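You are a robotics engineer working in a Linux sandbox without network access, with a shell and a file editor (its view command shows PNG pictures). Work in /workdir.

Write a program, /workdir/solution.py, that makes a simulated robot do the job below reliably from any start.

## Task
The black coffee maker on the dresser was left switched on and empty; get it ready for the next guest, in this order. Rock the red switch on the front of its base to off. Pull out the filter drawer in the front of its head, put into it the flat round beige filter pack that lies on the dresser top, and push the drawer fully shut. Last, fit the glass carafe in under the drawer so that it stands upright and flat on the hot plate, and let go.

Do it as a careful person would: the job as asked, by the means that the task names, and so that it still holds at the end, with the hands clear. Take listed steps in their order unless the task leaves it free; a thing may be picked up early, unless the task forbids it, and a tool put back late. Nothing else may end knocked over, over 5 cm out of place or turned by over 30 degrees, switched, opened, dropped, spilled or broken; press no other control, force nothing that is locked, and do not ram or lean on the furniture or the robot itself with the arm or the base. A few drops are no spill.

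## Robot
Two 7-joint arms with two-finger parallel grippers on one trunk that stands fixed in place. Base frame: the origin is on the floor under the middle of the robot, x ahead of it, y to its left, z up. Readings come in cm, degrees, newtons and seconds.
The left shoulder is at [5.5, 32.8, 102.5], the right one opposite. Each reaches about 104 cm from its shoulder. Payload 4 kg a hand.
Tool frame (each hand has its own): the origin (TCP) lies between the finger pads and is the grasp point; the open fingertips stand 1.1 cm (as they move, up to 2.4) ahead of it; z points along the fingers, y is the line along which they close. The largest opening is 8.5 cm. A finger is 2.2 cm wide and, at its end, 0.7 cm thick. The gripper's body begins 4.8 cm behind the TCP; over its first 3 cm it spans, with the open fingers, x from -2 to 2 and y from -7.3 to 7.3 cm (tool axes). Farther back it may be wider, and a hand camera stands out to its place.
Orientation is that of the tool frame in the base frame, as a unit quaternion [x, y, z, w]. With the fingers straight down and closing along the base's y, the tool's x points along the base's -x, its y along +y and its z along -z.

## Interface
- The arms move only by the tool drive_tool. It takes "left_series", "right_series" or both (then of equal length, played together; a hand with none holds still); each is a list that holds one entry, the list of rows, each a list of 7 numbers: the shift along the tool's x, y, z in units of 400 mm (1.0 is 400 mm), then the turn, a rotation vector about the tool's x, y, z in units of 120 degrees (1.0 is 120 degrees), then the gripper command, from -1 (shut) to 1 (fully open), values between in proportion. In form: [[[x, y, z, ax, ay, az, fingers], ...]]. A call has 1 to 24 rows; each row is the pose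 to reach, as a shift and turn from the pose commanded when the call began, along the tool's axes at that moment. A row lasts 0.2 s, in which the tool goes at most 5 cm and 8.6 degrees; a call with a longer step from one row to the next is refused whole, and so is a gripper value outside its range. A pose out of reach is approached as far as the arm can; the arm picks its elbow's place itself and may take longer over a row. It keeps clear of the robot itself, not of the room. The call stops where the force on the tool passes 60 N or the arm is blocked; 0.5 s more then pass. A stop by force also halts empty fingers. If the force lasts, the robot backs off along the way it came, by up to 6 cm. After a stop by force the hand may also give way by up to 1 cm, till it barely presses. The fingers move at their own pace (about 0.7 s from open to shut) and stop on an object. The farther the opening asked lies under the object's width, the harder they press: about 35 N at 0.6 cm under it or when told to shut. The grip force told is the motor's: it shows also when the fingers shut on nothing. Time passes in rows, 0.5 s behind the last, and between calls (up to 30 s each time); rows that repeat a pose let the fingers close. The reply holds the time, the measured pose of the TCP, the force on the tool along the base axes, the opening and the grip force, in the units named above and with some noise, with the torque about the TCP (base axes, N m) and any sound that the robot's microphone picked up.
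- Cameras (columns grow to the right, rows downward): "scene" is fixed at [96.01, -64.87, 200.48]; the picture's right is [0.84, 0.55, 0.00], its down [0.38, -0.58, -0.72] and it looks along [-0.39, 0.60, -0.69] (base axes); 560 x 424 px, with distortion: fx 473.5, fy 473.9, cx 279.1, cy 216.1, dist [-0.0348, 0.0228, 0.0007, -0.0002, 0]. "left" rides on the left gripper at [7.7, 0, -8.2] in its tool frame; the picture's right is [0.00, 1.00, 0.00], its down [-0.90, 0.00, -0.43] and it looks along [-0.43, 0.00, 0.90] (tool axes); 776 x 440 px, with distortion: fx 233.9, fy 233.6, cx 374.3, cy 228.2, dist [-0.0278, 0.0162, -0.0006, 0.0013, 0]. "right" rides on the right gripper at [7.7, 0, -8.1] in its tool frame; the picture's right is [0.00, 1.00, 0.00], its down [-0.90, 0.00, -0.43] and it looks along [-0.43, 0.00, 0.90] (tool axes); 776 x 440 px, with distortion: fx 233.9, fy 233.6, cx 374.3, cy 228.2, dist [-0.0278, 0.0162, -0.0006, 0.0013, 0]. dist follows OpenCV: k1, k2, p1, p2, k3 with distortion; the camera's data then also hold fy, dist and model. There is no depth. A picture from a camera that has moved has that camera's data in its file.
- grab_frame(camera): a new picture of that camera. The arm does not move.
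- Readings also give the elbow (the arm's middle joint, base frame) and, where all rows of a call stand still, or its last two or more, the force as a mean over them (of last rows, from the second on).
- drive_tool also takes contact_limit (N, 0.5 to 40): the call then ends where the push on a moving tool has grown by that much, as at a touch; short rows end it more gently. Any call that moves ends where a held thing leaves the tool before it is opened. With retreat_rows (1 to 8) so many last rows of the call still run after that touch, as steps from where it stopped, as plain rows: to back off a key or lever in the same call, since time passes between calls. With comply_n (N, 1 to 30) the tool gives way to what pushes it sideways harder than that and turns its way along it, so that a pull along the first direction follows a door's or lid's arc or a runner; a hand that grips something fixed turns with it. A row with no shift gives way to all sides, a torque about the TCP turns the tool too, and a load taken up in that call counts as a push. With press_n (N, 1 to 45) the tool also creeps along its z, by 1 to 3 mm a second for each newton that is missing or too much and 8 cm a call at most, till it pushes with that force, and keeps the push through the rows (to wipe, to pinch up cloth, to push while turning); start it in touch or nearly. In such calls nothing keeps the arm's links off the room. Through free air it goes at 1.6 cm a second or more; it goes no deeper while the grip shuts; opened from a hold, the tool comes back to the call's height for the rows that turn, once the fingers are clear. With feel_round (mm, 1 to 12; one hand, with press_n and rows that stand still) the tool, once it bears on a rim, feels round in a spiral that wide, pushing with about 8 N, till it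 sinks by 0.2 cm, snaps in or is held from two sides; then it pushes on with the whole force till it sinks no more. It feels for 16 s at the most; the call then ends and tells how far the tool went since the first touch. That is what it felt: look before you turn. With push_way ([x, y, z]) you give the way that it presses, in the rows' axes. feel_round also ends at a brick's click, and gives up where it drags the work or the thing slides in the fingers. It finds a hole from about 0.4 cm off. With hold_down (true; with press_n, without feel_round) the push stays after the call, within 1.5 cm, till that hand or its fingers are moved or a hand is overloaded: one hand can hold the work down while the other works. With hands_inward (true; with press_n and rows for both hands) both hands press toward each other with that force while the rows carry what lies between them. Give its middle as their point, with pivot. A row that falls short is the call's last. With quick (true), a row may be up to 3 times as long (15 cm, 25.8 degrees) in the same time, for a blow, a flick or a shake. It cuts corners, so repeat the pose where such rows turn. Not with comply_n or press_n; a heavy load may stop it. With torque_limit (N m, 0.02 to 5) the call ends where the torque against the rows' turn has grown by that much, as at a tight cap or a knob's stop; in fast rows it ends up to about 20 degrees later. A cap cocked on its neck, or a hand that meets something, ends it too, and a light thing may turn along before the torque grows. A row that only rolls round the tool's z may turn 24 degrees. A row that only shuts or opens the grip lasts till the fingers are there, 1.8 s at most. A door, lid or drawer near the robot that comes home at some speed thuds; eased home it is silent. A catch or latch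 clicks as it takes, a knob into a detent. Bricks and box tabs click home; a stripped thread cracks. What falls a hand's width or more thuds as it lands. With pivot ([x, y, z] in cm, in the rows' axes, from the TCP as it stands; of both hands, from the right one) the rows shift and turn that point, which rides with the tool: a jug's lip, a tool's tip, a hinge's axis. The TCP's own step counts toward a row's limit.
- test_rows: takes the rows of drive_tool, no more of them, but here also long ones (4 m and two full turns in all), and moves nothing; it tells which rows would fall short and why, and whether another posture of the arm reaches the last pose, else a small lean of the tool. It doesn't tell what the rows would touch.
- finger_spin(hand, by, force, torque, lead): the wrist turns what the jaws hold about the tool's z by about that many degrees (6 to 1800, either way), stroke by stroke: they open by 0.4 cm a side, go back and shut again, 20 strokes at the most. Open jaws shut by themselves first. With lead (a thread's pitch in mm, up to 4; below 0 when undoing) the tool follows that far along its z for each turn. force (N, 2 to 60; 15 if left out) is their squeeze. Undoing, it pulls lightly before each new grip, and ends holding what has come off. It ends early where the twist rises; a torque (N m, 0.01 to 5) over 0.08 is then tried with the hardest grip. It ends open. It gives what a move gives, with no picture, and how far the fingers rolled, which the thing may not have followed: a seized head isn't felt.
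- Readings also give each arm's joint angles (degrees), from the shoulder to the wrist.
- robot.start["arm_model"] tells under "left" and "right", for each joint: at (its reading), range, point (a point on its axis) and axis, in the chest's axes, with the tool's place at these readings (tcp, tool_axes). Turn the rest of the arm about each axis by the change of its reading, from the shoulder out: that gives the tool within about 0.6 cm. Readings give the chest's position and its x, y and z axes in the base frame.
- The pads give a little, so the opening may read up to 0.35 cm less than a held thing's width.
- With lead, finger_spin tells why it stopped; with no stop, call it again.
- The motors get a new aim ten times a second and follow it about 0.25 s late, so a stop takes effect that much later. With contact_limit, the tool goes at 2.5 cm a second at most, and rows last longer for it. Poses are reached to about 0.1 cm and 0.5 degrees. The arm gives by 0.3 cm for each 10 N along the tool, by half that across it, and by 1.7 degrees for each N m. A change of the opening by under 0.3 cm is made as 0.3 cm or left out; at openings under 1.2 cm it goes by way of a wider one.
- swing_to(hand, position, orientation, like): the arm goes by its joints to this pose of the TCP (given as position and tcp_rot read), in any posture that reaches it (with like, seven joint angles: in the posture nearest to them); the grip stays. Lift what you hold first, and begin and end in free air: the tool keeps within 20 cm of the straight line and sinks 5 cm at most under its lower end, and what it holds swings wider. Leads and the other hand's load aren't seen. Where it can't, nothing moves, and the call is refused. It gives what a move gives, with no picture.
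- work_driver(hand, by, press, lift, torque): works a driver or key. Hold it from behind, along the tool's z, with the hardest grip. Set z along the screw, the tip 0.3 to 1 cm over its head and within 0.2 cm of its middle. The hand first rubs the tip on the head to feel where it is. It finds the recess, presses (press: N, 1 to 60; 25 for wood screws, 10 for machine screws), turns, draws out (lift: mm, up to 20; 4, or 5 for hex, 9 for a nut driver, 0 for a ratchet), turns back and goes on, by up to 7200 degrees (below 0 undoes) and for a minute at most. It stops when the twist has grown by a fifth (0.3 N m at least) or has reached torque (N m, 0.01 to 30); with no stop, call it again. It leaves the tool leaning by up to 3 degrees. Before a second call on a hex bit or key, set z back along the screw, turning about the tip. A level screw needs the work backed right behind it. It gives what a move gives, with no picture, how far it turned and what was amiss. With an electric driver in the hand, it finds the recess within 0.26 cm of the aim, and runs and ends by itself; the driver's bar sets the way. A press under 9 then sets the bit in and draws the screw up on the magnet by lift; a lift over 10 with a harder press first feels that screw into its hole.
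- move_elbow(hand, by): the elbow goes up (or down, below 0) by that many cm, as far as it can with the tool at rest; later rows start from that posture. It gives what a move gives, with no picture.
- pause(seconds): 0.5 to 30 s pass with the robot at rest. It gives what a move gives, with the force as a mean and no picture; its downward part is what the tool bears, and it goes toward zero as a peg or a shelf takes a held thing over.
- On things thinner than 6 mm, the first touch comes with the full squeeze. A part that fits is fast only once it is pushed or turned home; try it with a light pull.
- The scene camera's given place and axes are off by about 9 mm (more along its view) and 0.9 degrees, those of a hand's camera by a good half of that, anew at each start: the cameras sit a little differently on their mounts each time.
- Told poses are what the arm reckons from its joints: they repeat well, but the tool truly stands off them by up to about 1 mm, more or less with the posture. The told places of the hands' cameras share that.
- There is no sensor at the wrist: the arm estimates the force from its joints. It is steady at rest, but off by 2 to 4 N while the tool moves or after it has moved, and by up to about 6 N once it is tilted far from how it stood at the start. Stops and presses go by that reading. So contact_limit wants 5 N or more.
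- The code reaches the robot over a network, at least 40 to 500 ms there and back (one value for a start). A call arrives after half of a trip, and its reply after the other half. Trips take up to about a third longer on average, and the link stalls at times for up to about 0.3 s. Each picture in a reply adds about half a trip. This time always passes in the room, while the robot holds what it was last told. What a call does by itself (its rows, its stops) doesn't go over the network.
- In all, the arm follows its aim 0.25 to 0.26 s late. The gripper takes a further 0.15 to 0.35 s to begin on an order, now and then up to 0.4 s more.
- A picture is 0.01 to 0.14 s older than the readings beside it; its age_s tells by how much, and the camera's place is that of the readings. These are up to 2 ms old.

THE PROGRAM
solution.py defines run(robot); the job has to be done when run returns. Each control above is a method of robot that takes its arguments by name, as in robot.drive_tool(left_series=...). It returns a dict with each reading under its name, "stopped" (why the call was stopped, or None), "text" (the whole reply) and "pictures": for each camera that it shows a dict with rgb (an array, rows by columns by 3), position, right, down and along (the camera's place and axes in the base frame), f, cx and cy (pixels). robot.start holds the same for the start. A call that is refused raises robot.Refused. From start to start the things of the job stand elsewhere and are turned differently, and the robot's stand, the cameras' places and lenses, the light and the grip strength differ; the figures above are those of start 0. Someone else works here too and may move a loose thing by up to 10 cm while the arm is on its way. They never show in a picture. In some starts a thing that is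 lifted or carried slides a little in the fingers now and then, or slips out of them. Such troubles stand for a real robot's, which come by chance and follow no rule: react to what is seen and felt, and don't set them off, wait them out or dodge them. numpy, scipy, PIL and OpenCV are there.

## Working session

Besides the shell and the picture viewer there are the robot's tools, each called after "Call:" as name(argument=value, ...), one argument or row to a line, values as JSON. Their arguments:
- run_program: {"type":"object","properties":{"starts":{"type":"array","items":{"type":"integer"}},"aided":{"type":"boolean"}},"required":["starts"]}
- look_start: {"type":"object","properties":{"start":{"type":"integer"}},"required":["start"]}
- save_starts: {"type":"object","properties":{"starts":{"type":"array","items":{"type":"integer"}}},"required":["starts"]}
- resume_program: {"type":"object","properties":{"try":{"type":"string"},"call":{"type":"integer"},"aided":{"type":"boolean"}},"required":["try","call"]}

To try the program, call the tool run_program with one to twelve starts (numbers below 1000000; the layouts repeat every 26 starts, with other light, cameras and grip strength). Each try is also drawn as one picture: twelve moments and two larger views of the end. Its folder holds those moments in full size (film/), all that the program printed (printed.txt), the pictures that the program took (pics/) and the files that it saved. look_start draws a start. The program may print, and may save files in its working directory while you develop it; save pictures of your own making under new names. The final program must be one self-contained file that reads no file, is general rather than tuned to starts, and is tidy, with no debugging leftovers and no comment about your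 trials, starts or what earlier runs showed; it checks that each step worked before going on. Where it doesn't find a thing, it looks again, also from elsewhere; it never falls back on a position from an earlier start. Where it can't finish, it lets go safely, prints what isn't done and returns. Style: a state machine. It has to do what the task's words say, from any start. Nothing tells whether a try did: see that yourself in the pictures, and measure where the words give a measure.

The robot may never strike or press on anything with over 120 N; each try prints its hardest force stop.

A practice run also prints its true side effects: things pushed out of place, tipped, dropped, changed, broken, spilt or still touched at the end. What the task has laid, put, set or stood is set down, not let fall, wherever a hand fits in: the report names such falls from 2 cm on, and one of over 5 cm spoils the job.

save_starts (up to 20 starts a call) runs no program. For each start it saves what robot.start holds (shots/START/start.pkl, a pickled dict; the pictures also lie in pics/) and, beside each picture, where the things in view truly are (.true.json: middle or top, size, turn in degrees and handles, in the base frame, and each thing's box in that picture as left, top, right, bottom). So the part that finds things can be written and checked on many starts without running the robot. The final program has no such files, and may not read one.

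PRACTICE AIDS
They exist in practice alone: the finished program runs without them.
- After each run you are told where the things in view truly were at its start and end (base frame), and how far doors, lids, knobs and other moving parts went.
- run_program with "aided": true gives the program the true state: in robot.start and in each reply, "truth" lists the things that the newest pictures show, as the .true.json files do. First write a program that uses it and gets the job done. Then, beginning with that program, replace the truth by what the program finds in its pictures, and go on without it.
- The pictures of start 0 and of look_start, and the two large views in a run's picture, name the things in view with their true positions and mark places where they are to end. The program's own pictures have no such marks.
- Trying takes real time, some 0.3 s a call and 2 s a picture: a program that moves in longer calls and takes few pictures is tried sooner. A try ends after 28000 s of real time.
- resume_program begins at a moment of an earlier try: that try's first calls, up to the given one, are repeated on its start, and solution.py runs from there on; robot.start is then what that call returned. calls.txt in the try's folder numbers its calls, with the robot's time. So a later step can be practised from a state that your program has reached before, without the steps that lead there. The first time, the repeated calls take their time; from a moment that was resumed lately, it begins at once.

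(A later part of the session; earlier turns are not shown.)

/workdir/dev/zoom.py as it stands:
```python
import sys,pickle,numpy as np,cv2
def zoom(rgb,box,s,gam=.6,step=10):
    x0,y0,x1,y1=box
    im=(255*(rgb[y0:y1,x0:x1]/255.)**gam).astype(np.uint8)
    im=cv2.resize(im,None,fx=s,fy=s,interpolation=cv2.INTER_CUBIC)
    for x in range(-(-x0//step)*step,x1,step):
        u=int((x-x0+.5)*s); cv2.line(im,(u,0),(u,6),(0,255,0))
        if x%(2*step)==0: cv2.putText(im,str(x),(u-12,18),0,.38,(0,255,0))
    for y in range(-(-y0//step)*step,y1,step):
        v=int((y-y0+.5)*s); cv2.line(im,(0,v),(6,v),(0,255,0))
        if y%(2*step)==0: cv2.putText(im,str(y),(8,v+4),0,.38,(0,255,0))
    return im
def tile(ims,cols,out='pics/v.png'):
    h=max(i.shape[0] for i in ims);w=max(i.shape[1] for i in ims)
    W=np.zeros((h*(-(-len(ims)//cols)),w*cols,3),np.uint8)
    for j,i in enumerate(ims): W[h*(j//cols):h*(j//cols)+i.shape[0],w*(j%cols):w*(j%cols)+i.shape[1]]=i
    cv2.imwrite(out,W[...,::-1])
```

```bash
cd /workdir/dev; cat p3c_sight.py; cat log.py log2.py probe.py build.sh brief.py replay.py
```

```text
# ---------------------------------------------------------------- finding the things

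MOUNT_SPREAD = [0.3, 0.3, 0.4, 0.6, 0.6, 0.6]
MAKER_FITS, PACK_FITS, GLASS_FITS, HANDLE_FITS = 0.45, 0.68, 0.55, 0.38
KNOWN_PLACE_BONUS, HANDLE_BONUS = 0.1, 0.17
LAMP_GLOWS = 140.0
DRESSER_TOP = (-30.0, 24.0), (-45.0, 40.0)

Sighting = collections.namedtuple("Sighting", "quality place")
NOTHING = Sighting(0.0, None)


def share(quality, least):
    """How well an outline fits, from 0 to 1. One with few points counts for less, with under least for nothing."""
    return quality.sum() / (len(quality) + least / 4.0) if len(quality) >= least else 0.0


def seated(view, make):
    """A model for fit whose last six numbers are the mount of the view's camera."""
    def parts(numbers):
        view.seat(numbers[-6:])
        return make(numbers)
    return view, parts


def seat_by_fingers(view, fingers):
    """A first mount for a hand's camera, from where its own fingers show."""
    parts = placed(fingers, lambda points: (points - view.eye) @ view.axes)
    shifts = grid([0.12, 0.12, 0.25, 1, 1, 1], (-1.68, 1.68), (-1.68, 1.68), (-3.0, 3.0))
    shift, _ = view.search(parts, lambda points: points @ view.axes.T + view.eye, shifts, 0.12)
    return fit([seated(view, lambda _: fingers)], -shift, [0.3, 0.3, 0.4, 0.0, 0.0, 0.0], (4, 2))[0]


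def clearest(sightings):
    return max(sightings, key=lambda sighting: sighting.quality, default=NOTHING)


def fit_maker(view, place, out, spread, solids=()):
    model = view, lambda pose: placed(maker_parts(out), place.at, pose)
    pose, quality = fit([model], np.zeros(6), [*spread, 0.0, 0.0], (6, 4, 2.5, 2), solids)
    return Sighting(share(quality, 60), place.moved(pose))


def red_spots(view):
    """The middles of the reddest patches."""
    red, green, blue = np.moveaxis(view.soft, -1, 0)
    redness = (red - 2.0 * green + blue) / (red + 40.0) * (view.covered == 0)
    peaks = np.argwhere((redness == cv2.dilate(redness, np.ones((15, 15), np.uint8))) & (redness > 0.2))
    spots = []
    for peak in sorted(map(tuple, peaks), key=lambda peak: -redness[peak])[:5]:
        labels = cv2.connectedComponents((redness > 0.6 * redness[peak]).astype(np.uint8))[1]
        spots.append(np.argwhere(labels == labels[peak]).mean(0)[::-1])
    return spots


def find_maker(view):
    """Takes each red patch for the switch, and tries at what distance and turn the rest of the machine fits."""
    tries = []
    for ray, turn in itertools.product([view.ray(spot) for spot in red_spots(view)], range(-75, 76, 6)):
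        front = Place(view.eye, bearing(ray) + turn)
        poses = np.pad(np.outer(np.geomspace(25.0, 110.0, 100), ray @ front.axes) - ROCKER, ((0, 0), (0, 3)))
        pose, score = view.search(maker_parts(0.0), front.at, poses, 0.6)
        tries.append((score, front.moved(pose)))
    tries.sort(key=lambda entry: -entry[0])
    return clearest(fit_maker(view, place, 0.0, [2.0, 2.0, 2.0, 4.0]) for _, place in tries[:4])


def drawer_position(view, maker, expected, solids):
    """How far out the drawer is: as expected, unless the machine's outline clearly tells otherwise."""
    def score(out, slack):
        parts = placed(maker_parts(out), maker.at)
        trace, corners = view.trace(parts, 3.0, solids), corners_of(parts)
        return np.sum(view.support(trace.blend @ corners, trace.ahead @ corners, trace.colours, slack) - 0.35)
    rough = max(np.arange(0.0, DRAWER_TRAVEL + 0.1, 0.5), key=lambda out: score(out, 0.3))
    near = np.clip(rough + np.arange(-0.5, 0.55, 0.1), 0.0, DRAWER_TRAVEL)
    best, out = max((score(out, 0.12), out) for out in near)
    return float(out) if best > score(expected, 0.12) + 5.0 else expected


def likely_spots(view, maker, spots, ring, count):
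    """The spots of the machine's frame where the arcs of a round thing fit best, with -x toward the camera."""
    points, ahead, colours = ring
    pixels = view.project(maker.at(spots[:, :3] + points[0, 2] * UP))
    spots = spots[np.all((pixels > -20) & (pixels < np.array(view.covered.shape[::-1]) + 20), 1)]
    if not len(spots):
        return []
    away = spots[:, :3] - maker.local(view.eye)
    spots[:, 3] = np.degrees(np.arctan2(away[:, 1], away[:, 0]))
    scores = view.support(maker.at(posed(points, spots)), maker.at(posed(ahead, spots)), colours, 0.45).mean(1)
    best = []
    while len(best) < count and scores.max() > 0.1:
        best.append(spots[np.argmax(scores)])
        scores[np.linalg.norm(spots[:, :3] - best[-1][:3], axis=1) < 2.0] = 0.0
    return best


def fit_pack(view, maker, pose, solids):
    model = view, lambda pose: placed(PACK_PARTS, maker.at, pose)
    pose, quality = fit([model], pose, [1.0, 1.0, 0.03 if pose[2] < 1.0 else 0.3, 0.0, 0.0, 0.0], (6, 3.5, 2), solids)
    return Sighting(share(quality, 10), maker.moved(pose))


def fit_glass(view, maker, pose, solids):
    model = view, lambda pose: placed(GLASS_PARTS, maker.at, pose)
    pose, quality = fit([model], pose, [1.0, 1.0, 0.03, 0.0, 0.0, 0.0], (6, 3.5, 2), solids)
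    return Sighting(share(quality, 36), maker.moved(pose))


def fit_handle(view, glass, solids):
    """Turns a carafe whose glass is found till its handle fits; the quality is that of the handle alone."""
    solids = solids + [Solid(glass, (0, 0, 7.7), (0, 0, CARAFE_HEIGHT), 3.6)]

    def fitted(start):
        model = view, lambda pose: placed(CARAFE_PARTS, glass.at, pose)
        pose, _ = fit([model], start, [0.4, 0.4, 0.0, 5.0, 0.0, 0.0], (4, 2.5, 2), solids)
        _, quality = fit([(view, lambda _: placed(HANDLE_PARTS, glass.at, pose))], [0.0], [1.0], (2,), solids, 3.0)
        return Sighting(quality.sum() / (len(quality) + 10.0), glass.moved(pose))
    sectors = [grid(2.0, (0, 0), (0, 0), (0, 0), (turn - 10, turn + 10)) for turn in range(0, 360, 20)]
    turns = sorted((view.search(HANDLE_PARTS, glass.at, poses, 0.4, solids) for poses in sectors), key=lambda t: -t[1])
    return clearest(map(fitted, [np.zeros(6)] + [pose for pose, _ in turns[:3]]))


def hung_parts(hang):
    """The parts of a held carafe, in the tool frame."""
    return placed(CARAFE_PARTS, lambda points: hang[0] + points @ (hang[1:] - hang[0]))


def swivelled(hang, turn):
    """The hang after a turn about the handle's upright bar."""
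    bar = np.array([-HANDLE_REACH, 0.0, 0.0])
    return hang[0] + Place(bar, turn).at(FRAME_POINTS - bar) @ (hang[1:] - hang[0])


class Sight:
    """What is known of the things, kept up to date from pictures.

    seen names what the last picture showed, and found what any has shown: maker, pack, glass, and
    carafe (the glass with its handle).
    """

    def __init__(self, robot):
        self.robot = robot
        self.maker = self.pack = self.carafe = self.lamp_on = None
        self.out, self.seen, self.found = 0.0, set(), set()
        self.mounts, self.calibrated = {"scene": np.zeros(6)}, set()
        self.survey = None      # a list of views while a camera is being calibrated
        self.hang = None        # the held carafe's origin and the ends of its three axes, in the tool frame

    def look(self, arm=None, held=None):
        """Takes a picture with an arm's camera, or else with the scene camera."""
        camera = arm.name if arm else "scene"
        picture = self.robot.grab_frame(camera=camera)["pictures"][camera]
        self.seen, self.lamp_on = set(), None
        if camera not in self.mounts:
            self.mounts[camera] = seat_by_fingers(View(picture, np.zeros(6)), placed(finger_parts(arm.gap), arm.at))
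        view = View(picture, self.mounts[camera])
        if arm:
            view.cover(placed(hand_parts(arm.gap), arm.at))
            if held == "carafe":
                self.follow_held_carafe(view, arm)
            if camera in self.calibrated or self.survey is not None or not self.calibrated:
                self.follow_maker(view, camera in self.calibrated, held)
        if self.survey is not None and "maker" in self.seen:
            self.survey.append((view, View(picture, self.mounts[camera]), placed(finger_parts(arm.gap), arm.at)))
            self.fit_mount(camera)
        if self.maker and not held:
            self.find_carafe(view)
            self.find_pack(view)
            self.read_lamp(view)
        self.found |= self.seen

    def carafe_solids(self):
        return glass_solids(self.carafe) + handle_solids(self.carafe) if self.carafe else []

    def maker_solids(self):
        return head_solids(self.maker) + drawer_solids(self.maker, self.out)

    def follow_maker(self, view, calibrated, held):
        """Only a free view from its front corrects the machine's place; any view may show that it was moved."""
        if self.maker is None:
            best, clear_view = find_maker(view), True
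        else:
            solids, spread = self.carafe_solids(), [0.4, 0.4, 0.0, 1.0] if calibrated else [1.0, 1.0, 1.0, 2.0]
            eye = self.maker.local(view.eye)
            clear_view = not held and abs(eye[1]) < -1.3 * eye[0] and (eye[2] > MAKER_TOP or abs(eye[1]) < 12.0)
            best = fit_maker(view, self.maker, self.out, spread, solids)
            for poses in (grid(0.4, (-3.6, 3.6), (-2.0, 2.0), (0.0, 0.0) if calibrated else (-1.6, 1.6)),
                          grid([0.6, 0.6, 1.0, 7.0], (-12, 12), (-12, 12), (0, 0), (-14, 14))):
                if 0.0 < best.quality < MAKER_FITS + 0.1 * clear_view:
                    place = self.maker.moved(view.search(maker_parts(self.out), self.maker.at, poses, 0.4, solids)[0])
                    other = fit_maker(view, place, self.out, spread, solids)
                    if other.quality > max(best.quality, MAKER_FITS) + (0.08 if clear_view else 0.2):
                        best, clear_view = other, True
            if calibrated and clear_view and best.quality > MAKER_FITS - 0.15:
                out = drawer_position(view, best.place, self.out, solids)
                if out != self.out:
                    self.out, best = out, fit_maker(view, best.place, out, spread, solids)
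        if clear_view and best.quality > MAKER_FITS:
            self.seen.add("maker")
            if not calibrated or best.quality > MAKER_FITS + 0.13 or math.dist(best.place.origin, self.maker.origin) > 1:
                self.maker = best.place

    def fit_mount(self, camera):
        """Fits a camera's mount and the machine's place together, to the machine and the fingers in all its views."""
        models = []
        for view, bare_view, fingers in self.survey:
            models += [seated(view, lambda numbers: placed(maker_parts(self.out), self.maker.at, numbers[:6])),
                       seated(bare_view, lambda _, fingers=fingers: fingers)]
        start, spread = np.r_[np.zeros(6), self.mounts[camera]], [1.0, 1.0, 1.0, 2.0, 0.0, 0.0] + MOUNT_SPREAD
        numbers, _ = fit(models, start, spread, (8, 5, 3, 2, 2), self.carafe_solids())
        self.maker, self.mounts[camera] = self.maker.moved(numbers), numbers[6:]
        view.seat(numbers[6:])
        for thing in filter(None, (self.pack, self.carafe)):
            thing.origin[2] += numbers[2]

    def locate(self, view, known, tops, ring, fit_thing, solids):
        """The clearest sighting of a round thing: where it was, or on any of the tops that it could rest on."""
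        maker, sightings = self.maker, []
        if known:
            x, y, z = maker.local(known.origin)
            z = min(tops, key=lambda height: abs(height - z))
            near = likely_spots(view, maker, grid(0.3, (x - 1.2, x + 1.2), (y - 1.2, y + 1.2), (z, z)), ring, 1)
            for pose in [np.array([x, y, z, 0.0, 0.0, 0.0])] + near:
                quality, place = fit_thing(view, maker, pose, solids)
                sightings.append(Sighting(quality + KNOWN_PLACE_BONUS, place))
        if clearest(sightings).quality < 0.85:
            spots = np.vstack([grid(0.5, *ranges, (height, height)) for height, ranges in tops.items()])
            spots = spots[base_solids(maker, 1.5)[0].distance(maker.at(spots[:, :3] + UP)) > 1.5]
            sightings += [fit_thing(view, maker, pose, solids) for pose in likely_spots(view, maker, spots, ring, 4)]
        return clearest(sightings)

    def find_carafe(self, view):
        """A handle that has not shown yet is taken to be behind the glass. One that has must show well to turn."""
        tops, solids = {0.0: DRESSER_TOP, PLATE_TOP: ((-6.5, 1.0), (-4.0, 4.0))}, self.maker_solids()
        quality, place = self.locate(view, self.carafe, tops, CARAFE_ARCS, fit_glass, solids)
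        if quality > GLASS_FITS - HANDLE_BONUS:
            glass = Place(place.origin, self.carafe.yaw if self.carafe else bearing(view.eye - place.origin))
            handle = fit_handle(view, glass, solids)
            turned = "carafe" in self.found and abs(wrap(handle.place.yaw - glass.yaw)) > 20.0
            if handle.quality > HANDLE_FITS + max(GLASS_FITS - quality, 0.15 * turned):
                self.carafe = handle.place
                self.seen |= {"glass", "carafe"}
            elif quality > GLASS_FITS:
                self.carafe = glass
                self.seen.add("glass")

    def find_pack(self, view):
        tops = {0.0: DRESSER_TOP, PLATE_TOP: ((-6, 2), (-6, 6)), MAKER_TOP: ((-6, 7), (-6, 6)),
                DRAWER_FLOOR: ((-self.out - 1.5, -self.out + 1.5), (-1.5, 1.5))}
        sides = [self.maker.moved([-self.out, 0.0, 0.0, turn]) for turn in (90.0, 180.0, 270.0)]
        drawer = [Solid(side, (4.8, -4.8, DRAWER_FLOOR), (5.0, 4.8, DRAWER_RIM)) for side in sides]
        drawer.append(Solid(sides[0], (-5, -5, 14.4), (5, 5, DRAWER_FLOOR)))
        solids = head_solids(self.maker) + drawer + self.carafe_solids()
        quality, place = self.locate(view, self.pack, tops, PACK_ARCS, fit_pack, solids)
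        if quality > PACK_FITS:
            self.pack = place
            self.seen.add("pack")

    def read_lamp(self, view):
        spots = self.maker.at(LAMP + grid(0.15, (0, 0), (-0.15, 0.15), (-0.15, 0.15))[:, :3])
        pixels = view.project(spots)
        hidden = any(solid.hides(spots, view.eye).any() for solid in self.maker_solids() + self.carafe_solids())
        if "maker" in self.seen and view.free(pixels).all() and not hidden:
            self.lamp_on = bool(view.colours(pixels)[:, 0].max() > LAMP_GLOWS)

    def follow_held_carafe(self, view, arm):
        """Finds how the carafe hangs now: it may slide and turn between the pads, and swivel about its handle."""
        solids = self.maker_solids()

        def fitted(hang):
            model = view, lambda slip: placed(hung_parts(hang), arm.at, slip)
            slip, quality = fit([model], np.zeros(6), [0.6, 0.15, 0.6, 3.0, 5.0, 3.0], (6, 4, 2.5, 2), solids)
            return share(quality, 40), posed(hang, slip)

        def slid(hang):
            slides = grid([0.4, 1.0, 0.4, 1.0, 2.5], (-2.8, 2.8), (0, 0), (-2.0, 2.0), (0, 0), (-20, 20))
            slip, score = view.search(hung_parts(hang), arm.at, slides, 0.3, solids)
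            return score, posed(hang, slip)
        results = [fitted(self.hang), fitted(slid(self.hang)[1])]
        if max(quality for quality, _ in results) < GLASS_FITS + 0.05:
            tries = sorted((slid(swivelled(self.hang, turn)) for turn in range(-30, 31, 5)), key=lambda t: -t[0])
            results += [fitted(hang) for _, hang in tries[:4]]
        quality, hang = max(results, key=lambda result: result[0])
        if quality > GLASS_FITS - KNOWN_PLACE_BONUS:
            self.hang = hang
            self.seen.add("carafe")
        self.carafe = hanging(arm, self.hang)


import pickle, inspect, warnings, copy, time
warnings.filterwarnings('ignore', 'Gimbal')
_LOG = open('log.txt', 'w', buffering=1)
def log(*a): _LOG.write(' '.join(map(str, a)) + '\n')
_read = Arm.read
def _logread(self, reply):
    _read(self, reply)
    who = [f.function for f in inspect.stack(0)[1:7] if f.function not in ('drive', 'move', 'go', '_logread', 'follow')][:2]
    extra = ' | '.join(l[:130] for l in reply['text'].split('\n') if not l.startswith(('left_', 'right_', 't:', 'chest')) and 'allow a turn' not in l and 'stops so far' not in l)
    log('%s %5.1f %-22s %s F%s g%.2f q%s %s' % (self.name[0], reply['t'], '<'.join(who), np.round(pose_of(self.position, self.rotation), 2).tolist(), self.force.tolist(), self.gap, self.joints.round().astype(int).tolist(), 'e%s %s' % (self.elbow.round().astype(int).tolist(), extra)))
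Arm.read = _logread
_n = [0]
ARMS = {}
def snap(robot, cam, tag='', **extra):
    rep = robot.grab_frame(camera=cam); pic = rep['pictures'][cam]
    if cam in ARMS: extra.update(position=ARMS[cam].position, quat=ARMS[cam].rotation.as_quat(), gap=ARMS[cam].gap, opening=ARMS[cam].opening)
    pickle.dump({'pic': pic, 'rep': {k: v for k, v in rep.items() if k != 'pictures'}, 'cam': cam, **extra}, open(f'snap_{_n[0]:02d}_{tag}.pkl', 'wb')); _n[0] += 1
    return rep
KNOWN = {}
def truth(robot, cam='scene', tag='', say=False):
    if robot:
        rep = snap(robot, cam, tag) if cam else robot.start
        KNOWN.update({t['name']: t for t in rep.get('truth', [])})
    d = KNOWN; h = d['coffee maker hot plate']; c = d['coffee carafe']; p = d['regular coffee filter pack']
    maker = Place(np.array(h['top']) - [0, 0, 2.5], h['yaw'] + 90)
    car = Place(np.array(c['centre']) - [0, 0, 4.9] + 2.08 * level(c['yaw']), c['yaw'])
    pack = Place(np.array(p['centre']) - [0, 0, .7])
    line = ('TRUTH', tag, 'maker', maker.origin, maker.yaw, d.get('coffee maker', {}).get('tilt'), 'sw', d['coffee maker switch']['now'], 'dr', d['coffee maker filter drawer']['now'], 'pack', maker.local(pack.origin).round(2), p['tilt'], 'car', maker.local(car.origin).round(2), car.yaw, c['tilt'])
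    log(*line)
    if say: print(*line)
    return maker, pack, car


def _f(v): return '[' + ' '.join('%5.2f' % x for x in v) + ']'
class _Tap:
    def __init__(s, robot): s.robot = robot
    def grab_frame(s, camera):
        s.rep = s.robot.grab_frame(camera=camera); return s.rep
_look = Sight.look
def _logged_look(self, arm=None, held=None):
    if not isinstance(self.robot, _Tap): KNOWN.update({t['name']: t for t in self.robot.start.get('truth', [])}); self.robot = _Tap(self.robot)
    who = [f.function for f in inspect.stack(0)[1:7] if f.function not in ('look', 'look_from', 'watch_carafe')][0]
    before = {k: v for k, v in self.__dict__.items() if k not in ('robot', 'survey')}
    before = {k: (np.r_[v.origin, v.yaw] if isinstance(v, Place) else copy.deepcopy(v)) for k, v in before.items()}
    Q.clear(); t0 = time.process_time(); _look(self, arm, held); t0 = time.process_time() - t0
    rep, cam = self.robot.rep, arm.name if arm else 'scene'
    extra = dict(position=arm.position, quat=arm.rotation.as_quat(), gap=arm.gap, opening=arm.opening) if arm else {}
    pickle.dump({'pic': rep['pictures'][cam], 'rep': {k: v for k, v in rep.items() if k != 'pictures'}, 'cam': cam, 'held': held, 'before': before, **extra}, open(f'snap_{_n[0]:02d}_{who}.pkl', 'wb'))
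    line = 'LOOK %02d %-14s %s %.1fs q %s seen %s lamp %s out %.2f' % (_n[0], who, cam[0], t0, ' '.join('%s%.2f' % kv for kv in Q.items()), ''.join(sorted(x[0] for x in self.seen)), self.lamp_on, self.out); _n[0] += 1
    if self.maker:
        line += ' M' + _f(np.r_[self.maker.origin, self.maker.yaw])
        if 'pack' in self.seen: line += ' P' + _f(self.maker.local(self.pack.origin))
        if self.seen & {'glass', 'carafe'}: line += ' C' + _f(np.r_[self.maker.local(self.carafe.origin), wrap(self.carafe.yaw - self.maker.yaw)])
        if held == 'carafe': H = arm.at(self.hang); line += ' lean %.1f hang %s' % (math.degrees(math.acos(min(1, H[3, 2] - H[0, 2]))), _f(self.hang[0]))
    log(line)
    if 'truth' in rep:
        KNOWN.update({t['name']: t for t in rep['truth']})
        try: M, P, C = truth(None, None, who)
        except KeyError: return
        if self.maker: log('   ERR M', _f(np.r_[M.local(self.maker.origin), wrap(self.maker.yaw - M.yaw)]), *(['P', _f(self.pack.origin - P.origin)] if 'pack' in self.seen else []), *(['C', _f(np.r_[self.carafe.origin - C.origin, wrap(self.carafe.yaw - C.yaw)])] if self.seen & {'glass', 'carafe'} else []))
Sight.look = _logged_look
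_print = print
def print(*a): _print(*a); log('PRINT', *a)


Q = {}
def _spy(name, key, pick, cls=None):
    real = getattr(cls, name) if cls else globals()[name]
    def wrapped(*a, **k):
        r = real(*a, **k); kk = key(a) if callable(key) else key; Q[kk] = max(Q.get(kk, 0), pick(r)); return r
    if cls: setattr(cls, name, wrapped)
    else: globals()[name] = wrapped
_spy('fit_maker', 'm', lambda r: r.quality)
_spy('fit_handle', 'h', lambda r: r.quality)
_spy('locate', lambda a: 'p' if a[4] is PACK_ARCS else 'c', lambda r: r.quality, Sight)
_share = share
def share(quality, least):
    r = _share(quality, least)
    if least == 40: Q['c'] = max(r, Q.get('c', 0))
    return r
_read_lamp = Sight.read_lamp
def _lamp(self, view):
    _read_lamp(self, view)
    if self.lamp_on is not None: Q['g'] = view.colours(view.project(self.maker.at(LAMP + grid(0.15, (0, 0), (-0.15, 0.15), (-0.15, 0.15))[:, :3])))[:, 0].max()
Sight.read_lamp = _lamp
#!/bin/sh
cd /workdir/dev
P="p0_head.py p1_core.py p2_shapes.py p3a_view.py p3b_models.py p3c_sight.py p4_job.py"
case "$1" in
dev) cat $P log.py probe.py log2.py > ../solution.py;;
final) cat $P > ../solution.py;;
esac
cd .. && python -m py_compile solution.py && echo built
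import sys,re
for run in sys.argv[1:]:
    print('==',run);t=''
    for l in open(f'/workdir/runs/{run}/log.txt'):
        l=l.rstrip()
        if l[:2] in('l ','r '):
            t=l.split()[1]
            if re.search(r'\] \S',l[l.rindex(' e['):]) and 'move_elbow' not in l and 'mind_elbow' not in l and 'bear_along' not in l: print('  *',t,l.split()[2],l[l.rindex(' e['):].split('] ',1)[1][:150])
        elif l.startswith('LOOK'): print(t,re.sub(r' M\[.*?\]','',l[5:]).replace(' lamp None','').replace('  ',' '))
        elif l.startswith('   ERR'): print('       ',l[7:])
        elif l.startswith('PRINT'): print(l)
exec(open('/workdir/dev/lab.py').read())
class R:
    def grab_frame(s,camera): return {'pictures':{camera:s.d['pic']}}
def replay(run,verbose=True,hook=None):
    r=R();S=Sight(r);arm=Arm.__new__(Arm);L=snaps(run);prev=None;rows=[]
    for i,d in enumerate(L):
        r.d=d;tag=d['tag'][3:].lstrip('_');held=d.get('held')
        if d['cam']!='scene': arm.name=d['cam'];arm.position=d['position'];arm.rotation=Rotation.from_quat(d['quat']);arm.gap=d['gap']
        if tag=='calibrate' and S.survey is None: S.survey=[];cal=d['cam']
        if tag!='calibrate' and S.survey is not None: S.calibrated.add(cal);S.survey=None
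        M=d['M']
        if tag=='slide_drawer' and d['gap']<6: S.out=d['out']+(.2 if 0<d['out']<10 else 0)
        if held=='pack': arm.load=np.column_stack([arm.local(d['P'].at(rings((2.8,.7),count=12))),np.full(12,.9)])
        if prev and prev.get('held')=='pack' and not held and M.local(d['P'].origin)[2]>10: S.pack=Place(M.at([-d['out'],0,14.7]))
        if prev and prev.get('held')=='carafe' and not held: S.carafe=Place(d['C'].origin+[.3,.2,0],d['C'].yaw)
        if held=='carafe' and prev.get('held')!='carafe':
            a2=Arm.__new__(Arm);a2.rotation=Rotation.from_quat(prev['quat']);a2.position=prev['position']+a2.rotation.apply([0,0,3.4]);S.hang=hang_of(S.carafe,pose_of(a2.position,a2.rotation))
        Q.clear()
        t=time.time();S.look(None if d['cam']=='scene' else arm,held);t=time.time()-t
        S.quality,S.pack_quality,S.carafe_quality,S.handle_quality=(Q.get(k,0) for k in 'mpch');S.glow=Q.get('g')
        S.lean=0;ce=S.carafe and np.r_[S.carafe.origin-d['C'].origin,wrap(S.carafe.yaw-d['C'].yaw)]
        if held=='carafe':
            H=arm.at(S.hang);S.lean=math.degrees(math.acos(min(1,H[3,2]-H[0,2])));ce[:3]=H[0]+np.array([-2.08,0,4.9])@(H[1:]-H[0])-d['K']['coffee carafe']['centre']
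        f=lambda v:'['+' '.join('%5.2f'%x for x in v)+']'
        row=dict(run=run,tag=d['tag'],cam=d['cam'],seen=set(S.seen),t=t,mq=S.quality,pq=S.pack_quality,cq=S.carafe_quality,cal=d['cam'] in S.calibrated,held=held,glow=S.glow,on=d['on'],names=d['names'],tilt=d['tilt'],lean=S.lean,
            me=S.maker and np.r_[M.local(S.maker.origin),wrap(S.maker.yaw-M.yaw),S.out-d['out']],pe=S.pack and d['P'] and (S.pack.origin-d['P'].origin),ce=ce,hq=S.handle_quality,
            pd=d['P'] and np.linalg.norm(d['P'].origin-d['pic']['position']),cd=np.linalg.norm(d['C'].origin-d['pic']['position']))
        rows.append(row)
        if verbose: print(d['tag'][:14].ljust(14),d['cam'][0],'M%.2f'%S.quality,f(row['me']) if 'maker' in S.seen else '-'*31,'P%.2f'%S.pack_quality,f(row['pe'][:2]) if 'pack' in S.seen else '-'*13,'C%.2f H%.2f'%(S.carafe_quality,S.handle_quality),f(row['ce']) if 'carafe' in S.seen else '-'*25,S.glow and int(S.glow),'%.1fs'%t,'%.0f/%.0f'%(S.lean,d['tilt']) if held=='carafe' else '',flush=True)
        if hook: hook(S,d,arm)
        prev=d
    if verbose: print(S.mounts)
    return rows
if __name__=='__main__':
    for run in sys.argv[1:]: replay(run)
```

```bash
cd /workdir; ls runs | tail -20; ls runs/023_start30; cat runs/023_start30/calls.txt | sed -n 60,80p | cut -c1-250; python dev/brief.py 023_start27 | head -70; cat dev/lab.py
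```

```text
019_start6
020_start10
020_start24
020_start3
020_start6
020_start7
020_start9
021_start0
021_start22
021_start6
022_start0
022_start6
023_start22
023_start27
023_start28
023_start30
023_start34
023_start37
023_start38
023_start39
calls.txt
film
film.png
log.txt
pics
printed.txt
snap_00_find_maker.pkl
snap_01_find_maker.pkl
snap_02_calibrate.pkl
snap_03_calibrate.pkl
snap_04_calibrate.pkl
snap_05_switch_off.pkl
snap_06_switch_off.pkl
snap_07_switch_off.pkl
snap_08_slide_drawer.pkl
snap_09_slide_drawer.pkl
snap_10_slide_drawer.pkl
snap_11_slide_drawer.pkl
snap_12_open_drawer.pkl
snap_13_close_in.pkl
snap_14_close_in.pkl
snap_15_close_in.pkl
snap_16_close_in.pkl
snap_17_close_in.pkl
snap_18_search.pkl
snap_19_search.pkl
snap_20_close_in.pkl
snap_21_close_in.pkl
snap_22_close_in.pkl
snap_23_close_in.pkl
snap_24_search.pkl
snap_25_search.pkl
snap_26_close_in.pkl
snap_27_close_in.pkl
snap_28_close_in.pkl
snap_29_close_in.pkl
snap_30_search.pkl
snap_31_search.pkl
snap_32_close_in.pkl
snap_33_close_in.pkl
snap_34_close_in.pkl
snap_35_close_in.pkl
snap_36_search.pkl
snap_37_close_in.pkl
snap_38_close_in.pkl
snap_39_close_in.pkl
snap_40_close_in.pkl
snap_41_close_in.pkl
snap_42_search.pkl
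snap_43_search.pkl
snap_44_close_in.pkl
snap_45_close_in.pkl
snap_46_close_in.pkl
snap_47_close_in.pkl
snap_48_close_in.pkl
snap_49_search.pkl
snap_50_search.pkl
snap_51_close_in.pkl
snap_52_close_in.pkl
snap_53_close_in.pkl
solution.py
60 95.7 s grab_frame
61 97.9 s drive_tool
62 99.2 s drive_tool
63 99.4 s grab_frame
64 101.2 s drive_tool
65 101.4 s grab_frame
66 103.5 s drive_tool
67 105.2 s drive_tool
68 107.5 s drive_tool
69 108.6 s drive_tool
70 110.8 s drive_tool
71 112.2 s drive_tool
72 113.5 s drive_tool
73 115.2 s drive_tool
74 116.9 s drive_tool
75 118.3 s drive_tool
76 118.5 s grab_frame
77 120.9 s drive_tool
78 122.3 s drive_tool
79 122.4 s grab_frame
80 124.3 s drive_tool
== 023_start27
16.7 00 find_maker   l 1.7s q m0.60 c0.68 h0.71 p0.82 g199.38 seen cgmp lamp True out 0.00 P[-17.10 9.17 -0.00] C[-6.09 -27.29 0.00 -0.41]
        M [-0.17  0.01  0.66  0.97] P [-0.12 -0.10  0.66] C [ 0.22 -0.51  0.66 -0.45]
16.7 01 find_maker   r 1.0s q m0.61 c0.70 h0.61 p0.94 g170.51 seen cgmp lamp True out 0.00 P[-17.22 8.99 0.00] C[-6.17 -26.91 -0.00 1.27]
        M [-0.14  0.24  0.29  0.52] P [-0.14  0.08  0.29] C [-0.04  0.14  0.29  0.79]
25.4 02 calibrate   l 0.4s q m0.66 c0.80 h0.66 p0.96 g213.45 seen cgmp lamp True out 0.00 P[-17.45 9.15 0.00] C[-6.33 -27.16 0.00 1.27]
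        M [ 0.14 -0.29 -0.10  0.35] P [-0.06 -0.25 -0.10] C [ 0.00 -0.62 -0.10  0.63]
33.5 03 calibrate   l 0.7s q m0.64 c0.70 h0.71 p0.97 g226.72 seen cgmp lamp True out 0.00 P[-17.35 8.98 0.00] C[-6.13 -27.00 0.00 0.82]
        M [ 0.10 -0.22 -0.06 -0.07] P [ 0.06 -0.22 -0.06] C [-0.04 -0.34 -0.06 -0.25]
38.0 04 calibrate   l 0.7s q m0.81 c0.84 h0.75 p0.10 g240.93 seen cgm lamp True out 0.00 C[-6.14 -27.05 0.00 0.65]
        M [ 0.07 -0.19 -0.03 -0.16] C [-0.13 -0.36 -0.02 -0.50]
41.0 05 switch_off   l 0.4s q m0.78 c0.88 h0.71 p0.21 g244.24 seen cgm lamp True out 0.00 C[-6.03 -27.00 0.01 0.73]
        M [ 0.01 -0.19 -0.03 -0.15] C [-0.07 -0.31 -0.02 -0.42]
45.3 06 switch_off   l 0.6s q m0.77 c0.72 h0.68 p1.00 g254.93 seen cgmp lamp True out 0.00 P[-17.35 9.04 -0.00] C[-6.09 -27.07 0.01 0.66]
        M [ 0.07 -0.17 -0.03 -0.15] P [ 0.04 -0.09 -0.03] C [-0.07 -0.36 -0.02 -0.48]
  * 50.5 switch_off<run heard: click
52.5 07 switch_off   l 0.6s q m0.79 c0.74 h0.69 p1.00 g45.30 seen cgmp lamp False out 0.00 P[-17.34 9.00 -0.00] C[-6.05 -27.05 0.01 0.75]
        M [ 0.07 -0.16 -0.03 -0.16] P [ 0.06 -0.11 -0.03] C [-0.04 -0.33 -0.01 -0.41]
57.8 08 slide_drawer  l 0.6s q m0.82 c0.84 h0.67 p0.10 seen cgm out 0.00 C[-6.09 -27.04 0.01 0.05]
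        M [ 0.03 -0.17 -0.03 -0.21] C [-0.14 -0.33 -0.02 -1.16]
64.0 09 slide_drawer  l 0.6s q m0.85 c0.84 h0.50 p0.20 seen cgm out 2.50 C[-6.13 -27.00 0.01 0.59]
        M [-0.04 -0.21 -0.03 -0.11] C [-0.20 -0.33 -0.02 -0.52]
66.9 10 slide_drawer  l 0.4s q m0.61 c0.86 h0.70 p0.10 g44.93 seen cgm lamp False out 6.90 C[-6.11 -26.93 0.01 0.20]
        M [ 0.05 -0.25 -0.03 -0.06] C [-0.17 -0.32 -0.02 -0.86]
69.6 11 slide_drawer  l 0.4s q m0.66 c0.87 h0.76 p0.24 seen cgm out 10.00 C[-6.05 -27.02 0.01 0.65]
        M [ 0.06 -0.20 -0.03 -0.19] C [-0.15 -0.34 -0.02 -0.54]
72.9 12 open_drawer  l 0.4s q m0.72 c0.86 h0.76 p0.29 g48.25 seen cgm lamp False out 10.00 C[-6.00 -26.99 0.00 0.52]
        M [-0.02 -0.21 -0.03 -0.15] C [-0.17 -0.32 -0.03 -0.64]
82.7 13 close_in    l 0.9s q m0.52 c0.73 h0.81 p0.96 g44.70 seen cgmp lamp False out 10.00 P[-17.18 9.02 0.00] C[-5.81 -27.44 0.00 0.40]
        M [-0.02 -0.21 -0.03 -0.15] P [ 0.02 -0.14 -0.03] C [ 0.02 -0.77 -0.03 -0.76]
86.3 14 close_in    l 0.3s q m0.63 c0.58 h0.63 p0.92 seen cgp out 10.00 P[-17.19 9.06 0.01] C[-5.69 -27.95 -0.00 -0.56]
        M [-0.02 -0.21 -0.03 -0.15] P [ 0.01 -0.10 -0.02] C [ 0.13 -1.28 -0.03 -1.72]
88.0 15 close_in    l 0.5s q m0.65 c0.65 h0.53 p0.95 g33.53 seen cgmp lamp False out 10.00 P[-17.33 9.28 0.01] C[-5.94 -28.01 -0.00 0.40]
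        M [ 0.16 -0.37 -0.03  0.08] P [ 0.02 -0.11 -0.02] C [ 0.18 -1.52 -0.03 -0.52]
108.8 16 lower_pack   l 0.0s q m0.53 seen out 10.00
        M [ 0.16 -0.37 -0.03  0.08]
117.6 17 lower_pack   l 0.5s q m0.57 c0.82 h0.57 p0.99 seen cgmp out 10.00 P[-9.72 -0.80 14.72] C[-6.23 -26.66 0.00 0.60]
        M [ 0.06 -0.17 -0.03  0.08] P [ 0.04 -0.09 -0.01] C [-0.11 -0.18 -0.03 -0.32]
132.0 18 slide_drawer  l 0.7s q m0.71 c0.84 h0.76 p0.36 g48.17 seen cgm lamp False out 10.00 C[-6.27 -26.86 0.00 0.18]
        M [ 0.03 -0.16 -0.03  0.15] C [-0.15 -0.37 -0.03 -0.66]
138.5 19 slide_drawer  l 0.4s q m0.73 c0.86 h0.67 p0.28 g43.21 seen cgm lamp False out 7.70 C[-7.38 -26.74 0.01 -0.17]
        M [-0.01 -0.12 -0.03  0.23] C [-0.15 -0.32 -0.02 -0.94]
141.5 20 slide_drawer  l 0.6s q m0.73 c0.83 h0.43 p0.20 seen cgm out 2.83 C[-7.40 -26.71 0.01 0.73]
        M [ 0.02 -0.12 -0.03  0.21] C [-0.16 -0.30 -0.02 -0.07]
144.6 21 slide_drawer  l 0.4s q m0.87 c0.94 h0.07 p0.29 seen gm out 0.00 C[-7.44 -26.70 0.00 0.70]
        M [ 0.05 -0.13 -0.03  0.24] C [-0.16 -0.30 -0.03 -0.07]
160.1 22 shut_drawer  l 0.8s q m0.75 c0.84 h0.58 p0.34 g54.21 seen cgm lamp False out 0.50 C[-7.47 -26.72 0.00 0.53]
        M [ 0.02 -0.14 -0.03  0.28] C [-0.10 -0.33 -0.03 -0.19]
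PRINT shut_drawer: the drawer is not fully shut
173.7 23 slide_drawer  l 0.7s q m0.81 c0.84 h0.65 p0.22 g36.10 seen cgm lamp False out 0.50 C[-7.48 -26.76 0.01 -0.00]
        M [ 0.01 -0.12 -0.03  0.24] C [-0.14 -0.34 -0.02 -0.76]
179.0 24 slide_drawer  l 0.4s q m0.86 c0.92 h0.02 p0.53 seen gm out 0.08 C[-7.76 -26.54 0.00 -0.27]
        M [-0.07 -0.12 -0.03 -0.49] C [-0.17 -0.26 -0.03 -0.76]
180.5 25 slide_drawer  l 0.4s q m0.86 c0.96 h0.00 p0.21 seen gm out 0.00 C[-7.76 -26.53 0.00 -0.25]
        M [-0.04 -0.12 -0.03 -0.52] C [-0.15 -0.25 -0.03 -0.76]
182.0 26 slide_drawer  l 0.4s q m0.87 c0.95 h0.02 p0.17 seen gm out 0.00 C[-7.89 -26.57 0.00 -0.17]
        M [ 0.03 -0.13 -0.03 -0.60] C [-0.15 -0.29 -0.03 -0.76]
196.9 27 shut_drawer  l 0.7s q m0.77 c0.84 h0.58 p0.31 g53.31 seen cgm lamp False out 0.00 C[-7.93 -26.61 0.00 0.12]
        M [ 0.17 -0.15 -0.03 -0.53] C [-0.02 -0.36 -0.03 -0.41]
208.9 28 close_in    l 0.7s q m0.69 c0.74 h0.73 p0.40 g45.32 seen cgm lamp False out 0.00 C[-7.58 -26.48 0.00 1.03]
        M [-0.01 -0.18 -0.03 -1.08] C [-0.10 -0.19 -0.03 -0.05]
211.8 29 close_in    l 0.4s q m0.67 c0.72 h0.79 p0.28 seen cg out 0.00 C[-7.57 -26.52 0.00 1.02]
        M [-0.01 -0.18 -0.03 -1.08] C [-0.09 -0.23 -0.02 -0.06]
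214.3 30 close_in    l 0.4s q m0.58 c0.72 h0.82 p0.31 seen cg out 0.00 C[-7.56 -26.51 0.01 1.11]
        M [-0.01 -0.18 -0.03 -1.08] C [-0.08 -0.22 -0.02  0.03]
220.2 31 draw_carafe_out l 0.2s q c0.69 m0.53 seen c out 0.00 C[-7.75 -26.51 1.65 1.89] lean 1.0 hang [-2.40 -2.91 10.69]
        M [-0.01 -0.18 -0.03 -1.08] C [-0.17 -0.26  0.02 -0.19]
229.0 32 fit_carafe   l 0.1s q c0.70 m0.79 seen c out 0.00 C[-14.73 -0.09 1.55 0.10] lean 0.2 hang [-2.43 -2.85 10.77]
        M [-0.01 -0.18 -0.03 -1.08] C [-0.12 -0.19  0.02 -0.98]
232.6 33 fit_carafe   l 0.1s q c0.72 m0.65 seen c out 0.00 C[-10.92 0.03 3.64 0.18] lean 0.6 hang [-2.39 -2.87 10.82]
import sys,glob,pickle,os,time,warnings
warnings.filterwarnings('ignore','Gimbal');warnings.filterwarnings('ignore','Optimal rot')
os.chdir('/workdir');sys.path.insert(0,'dev')
for _f in ('p0_head','p1_core','p2_shapes','p3a_view','p3b_models','p3c_sight','probe'):
    if os.path.exists(f'dev/{_f}.py'): exec(compile(open(f'dev/{_f}.py').read(),_f,'exec'))
from zoom import zoom,tile
np.set_printoptions(suppress=True,precision=2,linewidth=200)
def snaps(run):
    """snapshots with the truth (carried forward)"""
    K={};out=[]
    for f in sorted(glob.glob(f'runs/{run}/snap_*.pkl'),key=lambda f:int(f.split('snap_')[1].split('_')[0])):
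        d=pickle.load(open(f,'rb'));d['file']=f;d['tag']=f.split('snap_')[1][:-4];d['run']=run
        T={t['name']:t for t in d['rep'].get('truth',[])};K.update(T);d['names']=set(T);d['K']=dict(K);out.append(d)
    for d in reversed(out):
        K={**K,**d['K']};d['K']=K
        if 'coffee carafe' not in K or 'coffee maker hot plate' not in K: continue
        h=K['coffee maker hot plate'];c=K['coffee carafe'];p=K.get('regular coffee filter pack')
        d['M']=Place(np.array(h['top'])-[0,0,2.5],h['yaw']+90);d['C']=Place(np.array(c['centre'])-[0,0,4.9]+2.08*level(c['yaw']),c['yaw']);d['P']=p and Place(np.array(p['centre'])-[0,0,.7])
        d['out']=K['coffee maker filter drawer']['now'];d['on']=K['coffee maker switch']['now']>0;d['tilt']=c['tilt']
        if 'quat' in d: d['tool']=(lambda p,R:(lambda x:p+R.apply(x)))(d['position'],Rotation.from_quat(d['quat']))
    return out
def overlay(view,parts,box_=None,s=3,solids=(),gam=.6,spacing=5.):
    tr=view.trace(parts,spacing,solids);c=corners_of(parts);px,o=view.across(tr.blend@c,tr.ahead@c)
    H,W=view.covered.shape
    if box_ is None:
        lo=px.min(0)-12;hi=px.max(0)+12;box_=(int(max(lo[0],0)),int(max(lo[1],0)),int(min(hi[0],W)),int(min(hi[1],H)))
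    if s>20: s=s/max(box_[2]-box_[0],box_[3]-box_[1])
    im=zoom(np.clip(view.rgb,0,255),box_,s,gam,1000)
    for p,n in zip(px,o):
        q=(p-box_[:2]+.5)*s;cv2.circle(im,tuple((q*8).astype(int)),8,(0,255,0),-1,cv2.LINE_AA,3)
    return im
```

```bash
cd /workdir; grep -n "slide_drawer\|shut_drawer\|TRUTH" runs/023_start27/log.txt | sed -n 45,100p | cut -c1-260
```

```text
136:LOOK 19 slide_drawer   l 0.4s q m0.73 c0.86 h0.67 p0.28 g43.21 seen cgm lamp False out 7.70 M[83.89  1.08 114.97  0.23] C[-7.38 -26.74  0.01 -0.17]
137:TRUTH slide_drawer maker [ 83.9   1.2 115. ] 0.0 0 sw -12.0 dr 7.72 pack [-7.4 -0.9 14.7] 0 car [ -7.12 -26.56   0.  ] 1.0 0
139:l 141.5 bear_along<slide_drawer [71.83, 1.08, 132.52, 0.07, 11.77, -0.07] F[-3.9, -1.9, 7.4] g5.00 q[8, 37, -68, 70, 110, 70, -82] e[31, 30, 136] 
140:LOOK 20 slide_drawer   l 0.6s q m0.73 c0.83 h0.43 p0.20 seen cgm lamp None out 2.83 M[83.92  1.08 114.97  0.21] C[-7.40 -26.71  0.01  0.73]
141:TRUTH slide_drawer maker [ 83.9   1.2 115. ] 0.0 0 sw -12.0 dr 4.16 pack [-3.8 -0.9 14.7] 0 car [ -7.12 -26.56   0.  ] 1.0 0
143:l 144.6 bear_along<slide_drawer [75.44, 1.07, 132.52, 0.07, 11.77, -0.07] F[-2.8, -0.5, 8.6] g5.00 q[10, 40, -66, 64, 111, 67, -78] e[32, 29, 135] 
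144:LOOK 21 slide_drawer   l 0.4s q m0.87 c0.94 h0.07 p0.29 seen gm lamp None out 0.00 M[83.95  1.07 114.97  0.24] C[-7.44 -26.70  0.00  0.70]
145:TRUTH slide_drawer maker [ 83.9   1.2 115. ] 0.0 0 sw -12.0 dr 0.58 pack [-0.2 -0.9 14.7] 0 car [ -7.12 -26.56   0.  ] 1.0 0
147:l 147.4 grip<slide_drawer      [75.46, 1.07, 132.52, 0.07, 11.77, -0.07] F[0.3, -0.5, 4.2] g7.04 q[10, 40, -66, 64, 111, 67, -78] e[32, 29, 135] 
148:l 148.6 slide_drawer<shut_drawer [68.99, 1.1, 132.09, 0.07, 11.77, -0.07] F[-0.3, -3.5, 3.9] g7.04 q[8, 34, -68, 75, 109, 72, -85] e[29, 31, 138] 
158:LOOK 22 shut_drawer    l 0.8s q m0.75 c0.84 h0.58 p0.34 g54.21 seen cgm lamp False out 0.50 M[84.02  1.06 114.97  0.28] C[-7.47 -26.72  0.00  0.53]
159:TRUTH shut_drawer maker [ 84.    1.2 115. ] 0.0 0 sw -12.0 dr 0.57 pack [-0.3 -0.9 14.7] 0 car [ -7.22 -26.56   0.  ] 1.0 0
161:PRINT shut_drawer: the drawer is not fully shut
163:l 163.4 travel<slide_drawer    [68.96, 10.4, 136.39, -38.6, 27.52, -0.37] F[1.8, -1.5, 5.0] g7.04 q[-30, 32, -82, 58, 32, 50, 3] e[24, 45, 138] 
164:l 164.7 travel<slide_drawer    [69.03, 8.85, 135.79, -31.95, 25.15, -0.32] F[0.9, -2.3, 2.8] g7.04 q[-28, 27, -75, 66, 34, 41, -8] e[22, 43, 140] 
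166:l 167.4 travel<slide_drawer    [69.15, 7.32, 135.2, -25.57, 22.69, -0.3] F[1.2, -2.5, 3.0] g7.04 q[-26, 27, -79, 70, 56, 40, -31] e[22, 42, 140] 
167:l 168.6 travel<slide_drawer    [69.28, 5.67, 134.51, -19.29, 19.89, -0.16] F[1.2, -2.0, 4.5] g7.04 q[-16, 22, -66, 74, 65, 37, -48] e[21, 38, 142] 
169:l 171.3 travel<slide_drawer    [69.31, 4.16, 133.91, -12.92, 17.16, -0.23] F[1.3, -2.2, 4.8] g7.04 q[-12, 29, -76, 76, 91, 52, -68] e[25, 38, 140] 
170:l 172.5 travel<slide_drawer    [69.43, 2.48, 133.28, -6.54, 14.65, -0.02] F[0.4, -0.9, 3.3] g7.04 q[-1, 30, -69, 75, 98, 59, -78] e[26, 34, 139] 
171:l 173.7 travel<slide_drawer    [69.55, 0.91, 132.65, -0.02, 12.18, -0.16] F[1.3, -1.6, 4.6] g7.04 q[10, 32, -62, 73, 104, 68, -84] e[28, 30, 138] 
172:LOOK 23 slide_drawer   l 0.7s q m0.81 c0.84 h0.65 p0.22 g36.10 seen cgm lamp False out 0.50 M[84.01  1.08 114.97  0.24] C[-7.48 -26.76  0.01 -0.00]
173:TRUTH slide_drawer maker [ 84.    1.2 115. ] 0.0 0 sw -12.0 dr 0.57 pack [-0.3 -0.9 14.7] 0 car [ -7.22 -26.56   0.  ] 1.0 0
175:l 176.2 slide_drawer<shut_drawer [75.55, 0.99, 132.59, -0.02, 12.34, -0.16] F[-0.3, -1.2, 3.3] g7.04 q[11, 38, -61, 63, 106, 64, -78] e[31, 29, 136] 
176:l 178.0 grip<slide_drawer      [75.54, 1.04, 132.63, 0.0, 12.02, 0.0] F[-0.2, -0.3, 3.2] g5.00 q[11, 38, -61, 63, 107, 64, -78] e[31, 29, 136] 
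177:l 179.0 bear_along<slide_drawer [75.75, 0.97, 132.62, 0.16, 11.93, 0.02] F[-1.5, -1.7, 6.7] g5.00 q[11, 38, -60, 62, 107, 64, -78] e[31, 29, 136] 
178:LOOK 24 slide_drawer   l 0.4s q m0.86 c0.92 h0.02 p0.53 seen gm lamp None out 0.08 M[84.13  0.98 114.97  0.51] C[-7.76 -26.54  0.00 -0.27]
179:TRUTH slide_drawer maker [ 84.2   1.1 115. ] 1.0 0 sw -12.0 dr 0.56 pack [-0.32 -0.89 14.7 ] 0 car [ -7.88 -26.33   0.  ] 1.0 0
181:l 180.5 bear_along<slide_drawer [76.03, 0.98, 132.64, 0.07, 11.77, -0.07] F[-3.5, -1.7, 8.0] g5.00 q[11, 39, -60, 62, 107, 64, -78] e[31, 29, 136] 
182:LOOK 25 slide_drawer   l 0.4s q m0.86 c0.96 h0.00 p0.21 seen gm lamp None out 0.00 M[84.16  0.98 114.97  0.48] C[-7.76 -26.53  0.00 -0.25]
183:TRUTH slide_drawer maker [ 84.2   1.1 115. ] 1.0 0 sw -12.0 dr 0.27 pack [-0.02 -0.9  14.7 ] 0 car [ -7.88 -26.33   0.  ] 1.0 0
185:l 182.0 bear_along<slide_drawer [76.48, 0.96, 132.63, 0.0, 11.77, 0.0] F[-3.3, -3.0, 7.7] g5.00 q[12, 39, -60, 61, 107, 63, -78] e[32, 29, 136] heard: thud
186:LOOK 26 slide_drawer   l 0.4s q m0.87 c0.95 h0.02 p0.17 seen gm lamp None out 0.00 M[84.33  0.97 114.97  0.40] C[-7.89 -26.57  0.00 -0.17]
187:TRUTH slide_drawer maker [ 84.3   1.1 115. ] 1.0 0 sw -12.0 dr -0.0 pack [ 0.38 -0.91 14.7 ] 0 car [ -7.98 -26.33   0.  ] 1.0 0
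189:l 184.6 grip<slide_drawer      [76.49, 0.97, 132.63, 0.07, 11.77, -0.07] F[0.8, -3.1, 2.8] g7.04 q[12, 39, -60, 61, 107, 63, -78] e[32, 29, 136] 
190:l 185.8 slide_drawer<shut_drawer [70.0, 0.99, 131.91, -0.03, 12.02, -0.33] F[0.3, -1.0, 6.2] g7.04 q[10, 33, -62, 74, 106, 68, -86] e[28, 30, 138] 
200:LOOK 27 shut_drawer    l 0.7s q m0.77 c0.84 h0.58 p0.31 g53.31 seen cgm lamp False out 0.00 M[84.47  0.95 114.97  0.47] C[-7.93 -26.61  0.00  0.12]
201:TRUTH shut_drawer maker [ 84.3   1.1 115. ] 1.0 0 sw -12.0 dr 0.0 pack [ 0.38 -0.91 14.7 ] 0 car [ -7.98 -26.33   0.  ] 1.0 0
210:TRUTH close_in maker [ 84.3   1.1 115. ] 1.0 0 sw -12.0 dr 0.0 pack [ 0.38 -0.91 14.7 ] 0 car [ -7.98 -26.33   0.  ] 1.0 0
214:TRUTH close_in maker [ 84.3   1.1 115. ] 1.0 0 sw -12.0 dr 0.0 pack [ 0.38 -0.91 14.7 ] 0 car [ -7.98 -26.33   0.  ] 1.0 0
218:TRUTH close_in maker [ 84.3   1.1 115. ] 1.0 0 sw -12.0 dr 0.0 pack [ 0.38 -0.91 14.7 ] 0 car [ -7.98 -26.33   0.  ] 1.0 0
224:TRUTH draw_carafe_out maker [ 84.3   1.1 115. ] 1.0 0 sw -12.0 dr 0.0 pack [ 0.38 -0.91 14.7 ] 0 car [ -8.08 -26.29   1.6 ] 2.0 1
233:TRUTH fit_carafe maker [ 84.3   1.1 115. ] 1.0 0 sw -12.0 dr 0.0 pack [ 0.38 -0.91 14.7 ] 0 car [-14.62   0.19   1.5 ] 1.0 0
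237:TRUTH fit_carafe maker [ 84.3   1.1 115. ] 1.0 0 sw -12.0 dr 0.0 pack [ 0.38 -0.91 14.7 ] 0 car [-10.92   0.23   3.6 ] 1.0 0
241:TRUTH fit_carafe maker [ 84.3   1.1 115. ] 1.0 0 sw -12.0 dr 0.0 pack [ 0.38 -0.91 14.7 ] 0 car [-7.62  0.17  3.6 ] 1.0 0
245:TRUTH fit_carafe maker [ 84.3   1.1 115. ] 1.0 0 sw -12.0 dr 0.0 pack [ 0.38 -0.91 14.7 ] 0 car [-3.92  0.1   3.6 ] 1.0 0
249:TRUTH set_carafe_down maker [ 84.3   1.1 115. ] 1.0 0 sw -12.0 dr 0.0 pack [ 0.38 -0.91 14.7 ] 0 car [0.18 0.03 3.5 ] 1.0 1
255:TRUTH set_carafe_down maker [ 84.3   1.1 115. ] 1.0 0 sw -12.0 dr 0.0 pack [ 0.38 -0.91 14.7 ] 0 car [ 0.18 -0.1   2.5 ] 0.0 0
261:TRUTH review maker [ 84.3   1.1 115. ] 1.0 0 sw -12.0 dr 0.0 pack [ 0.38 -0.91 14.7 ] 0 car [ 0.18 -0.1   2.5 ] 0.0 0
```

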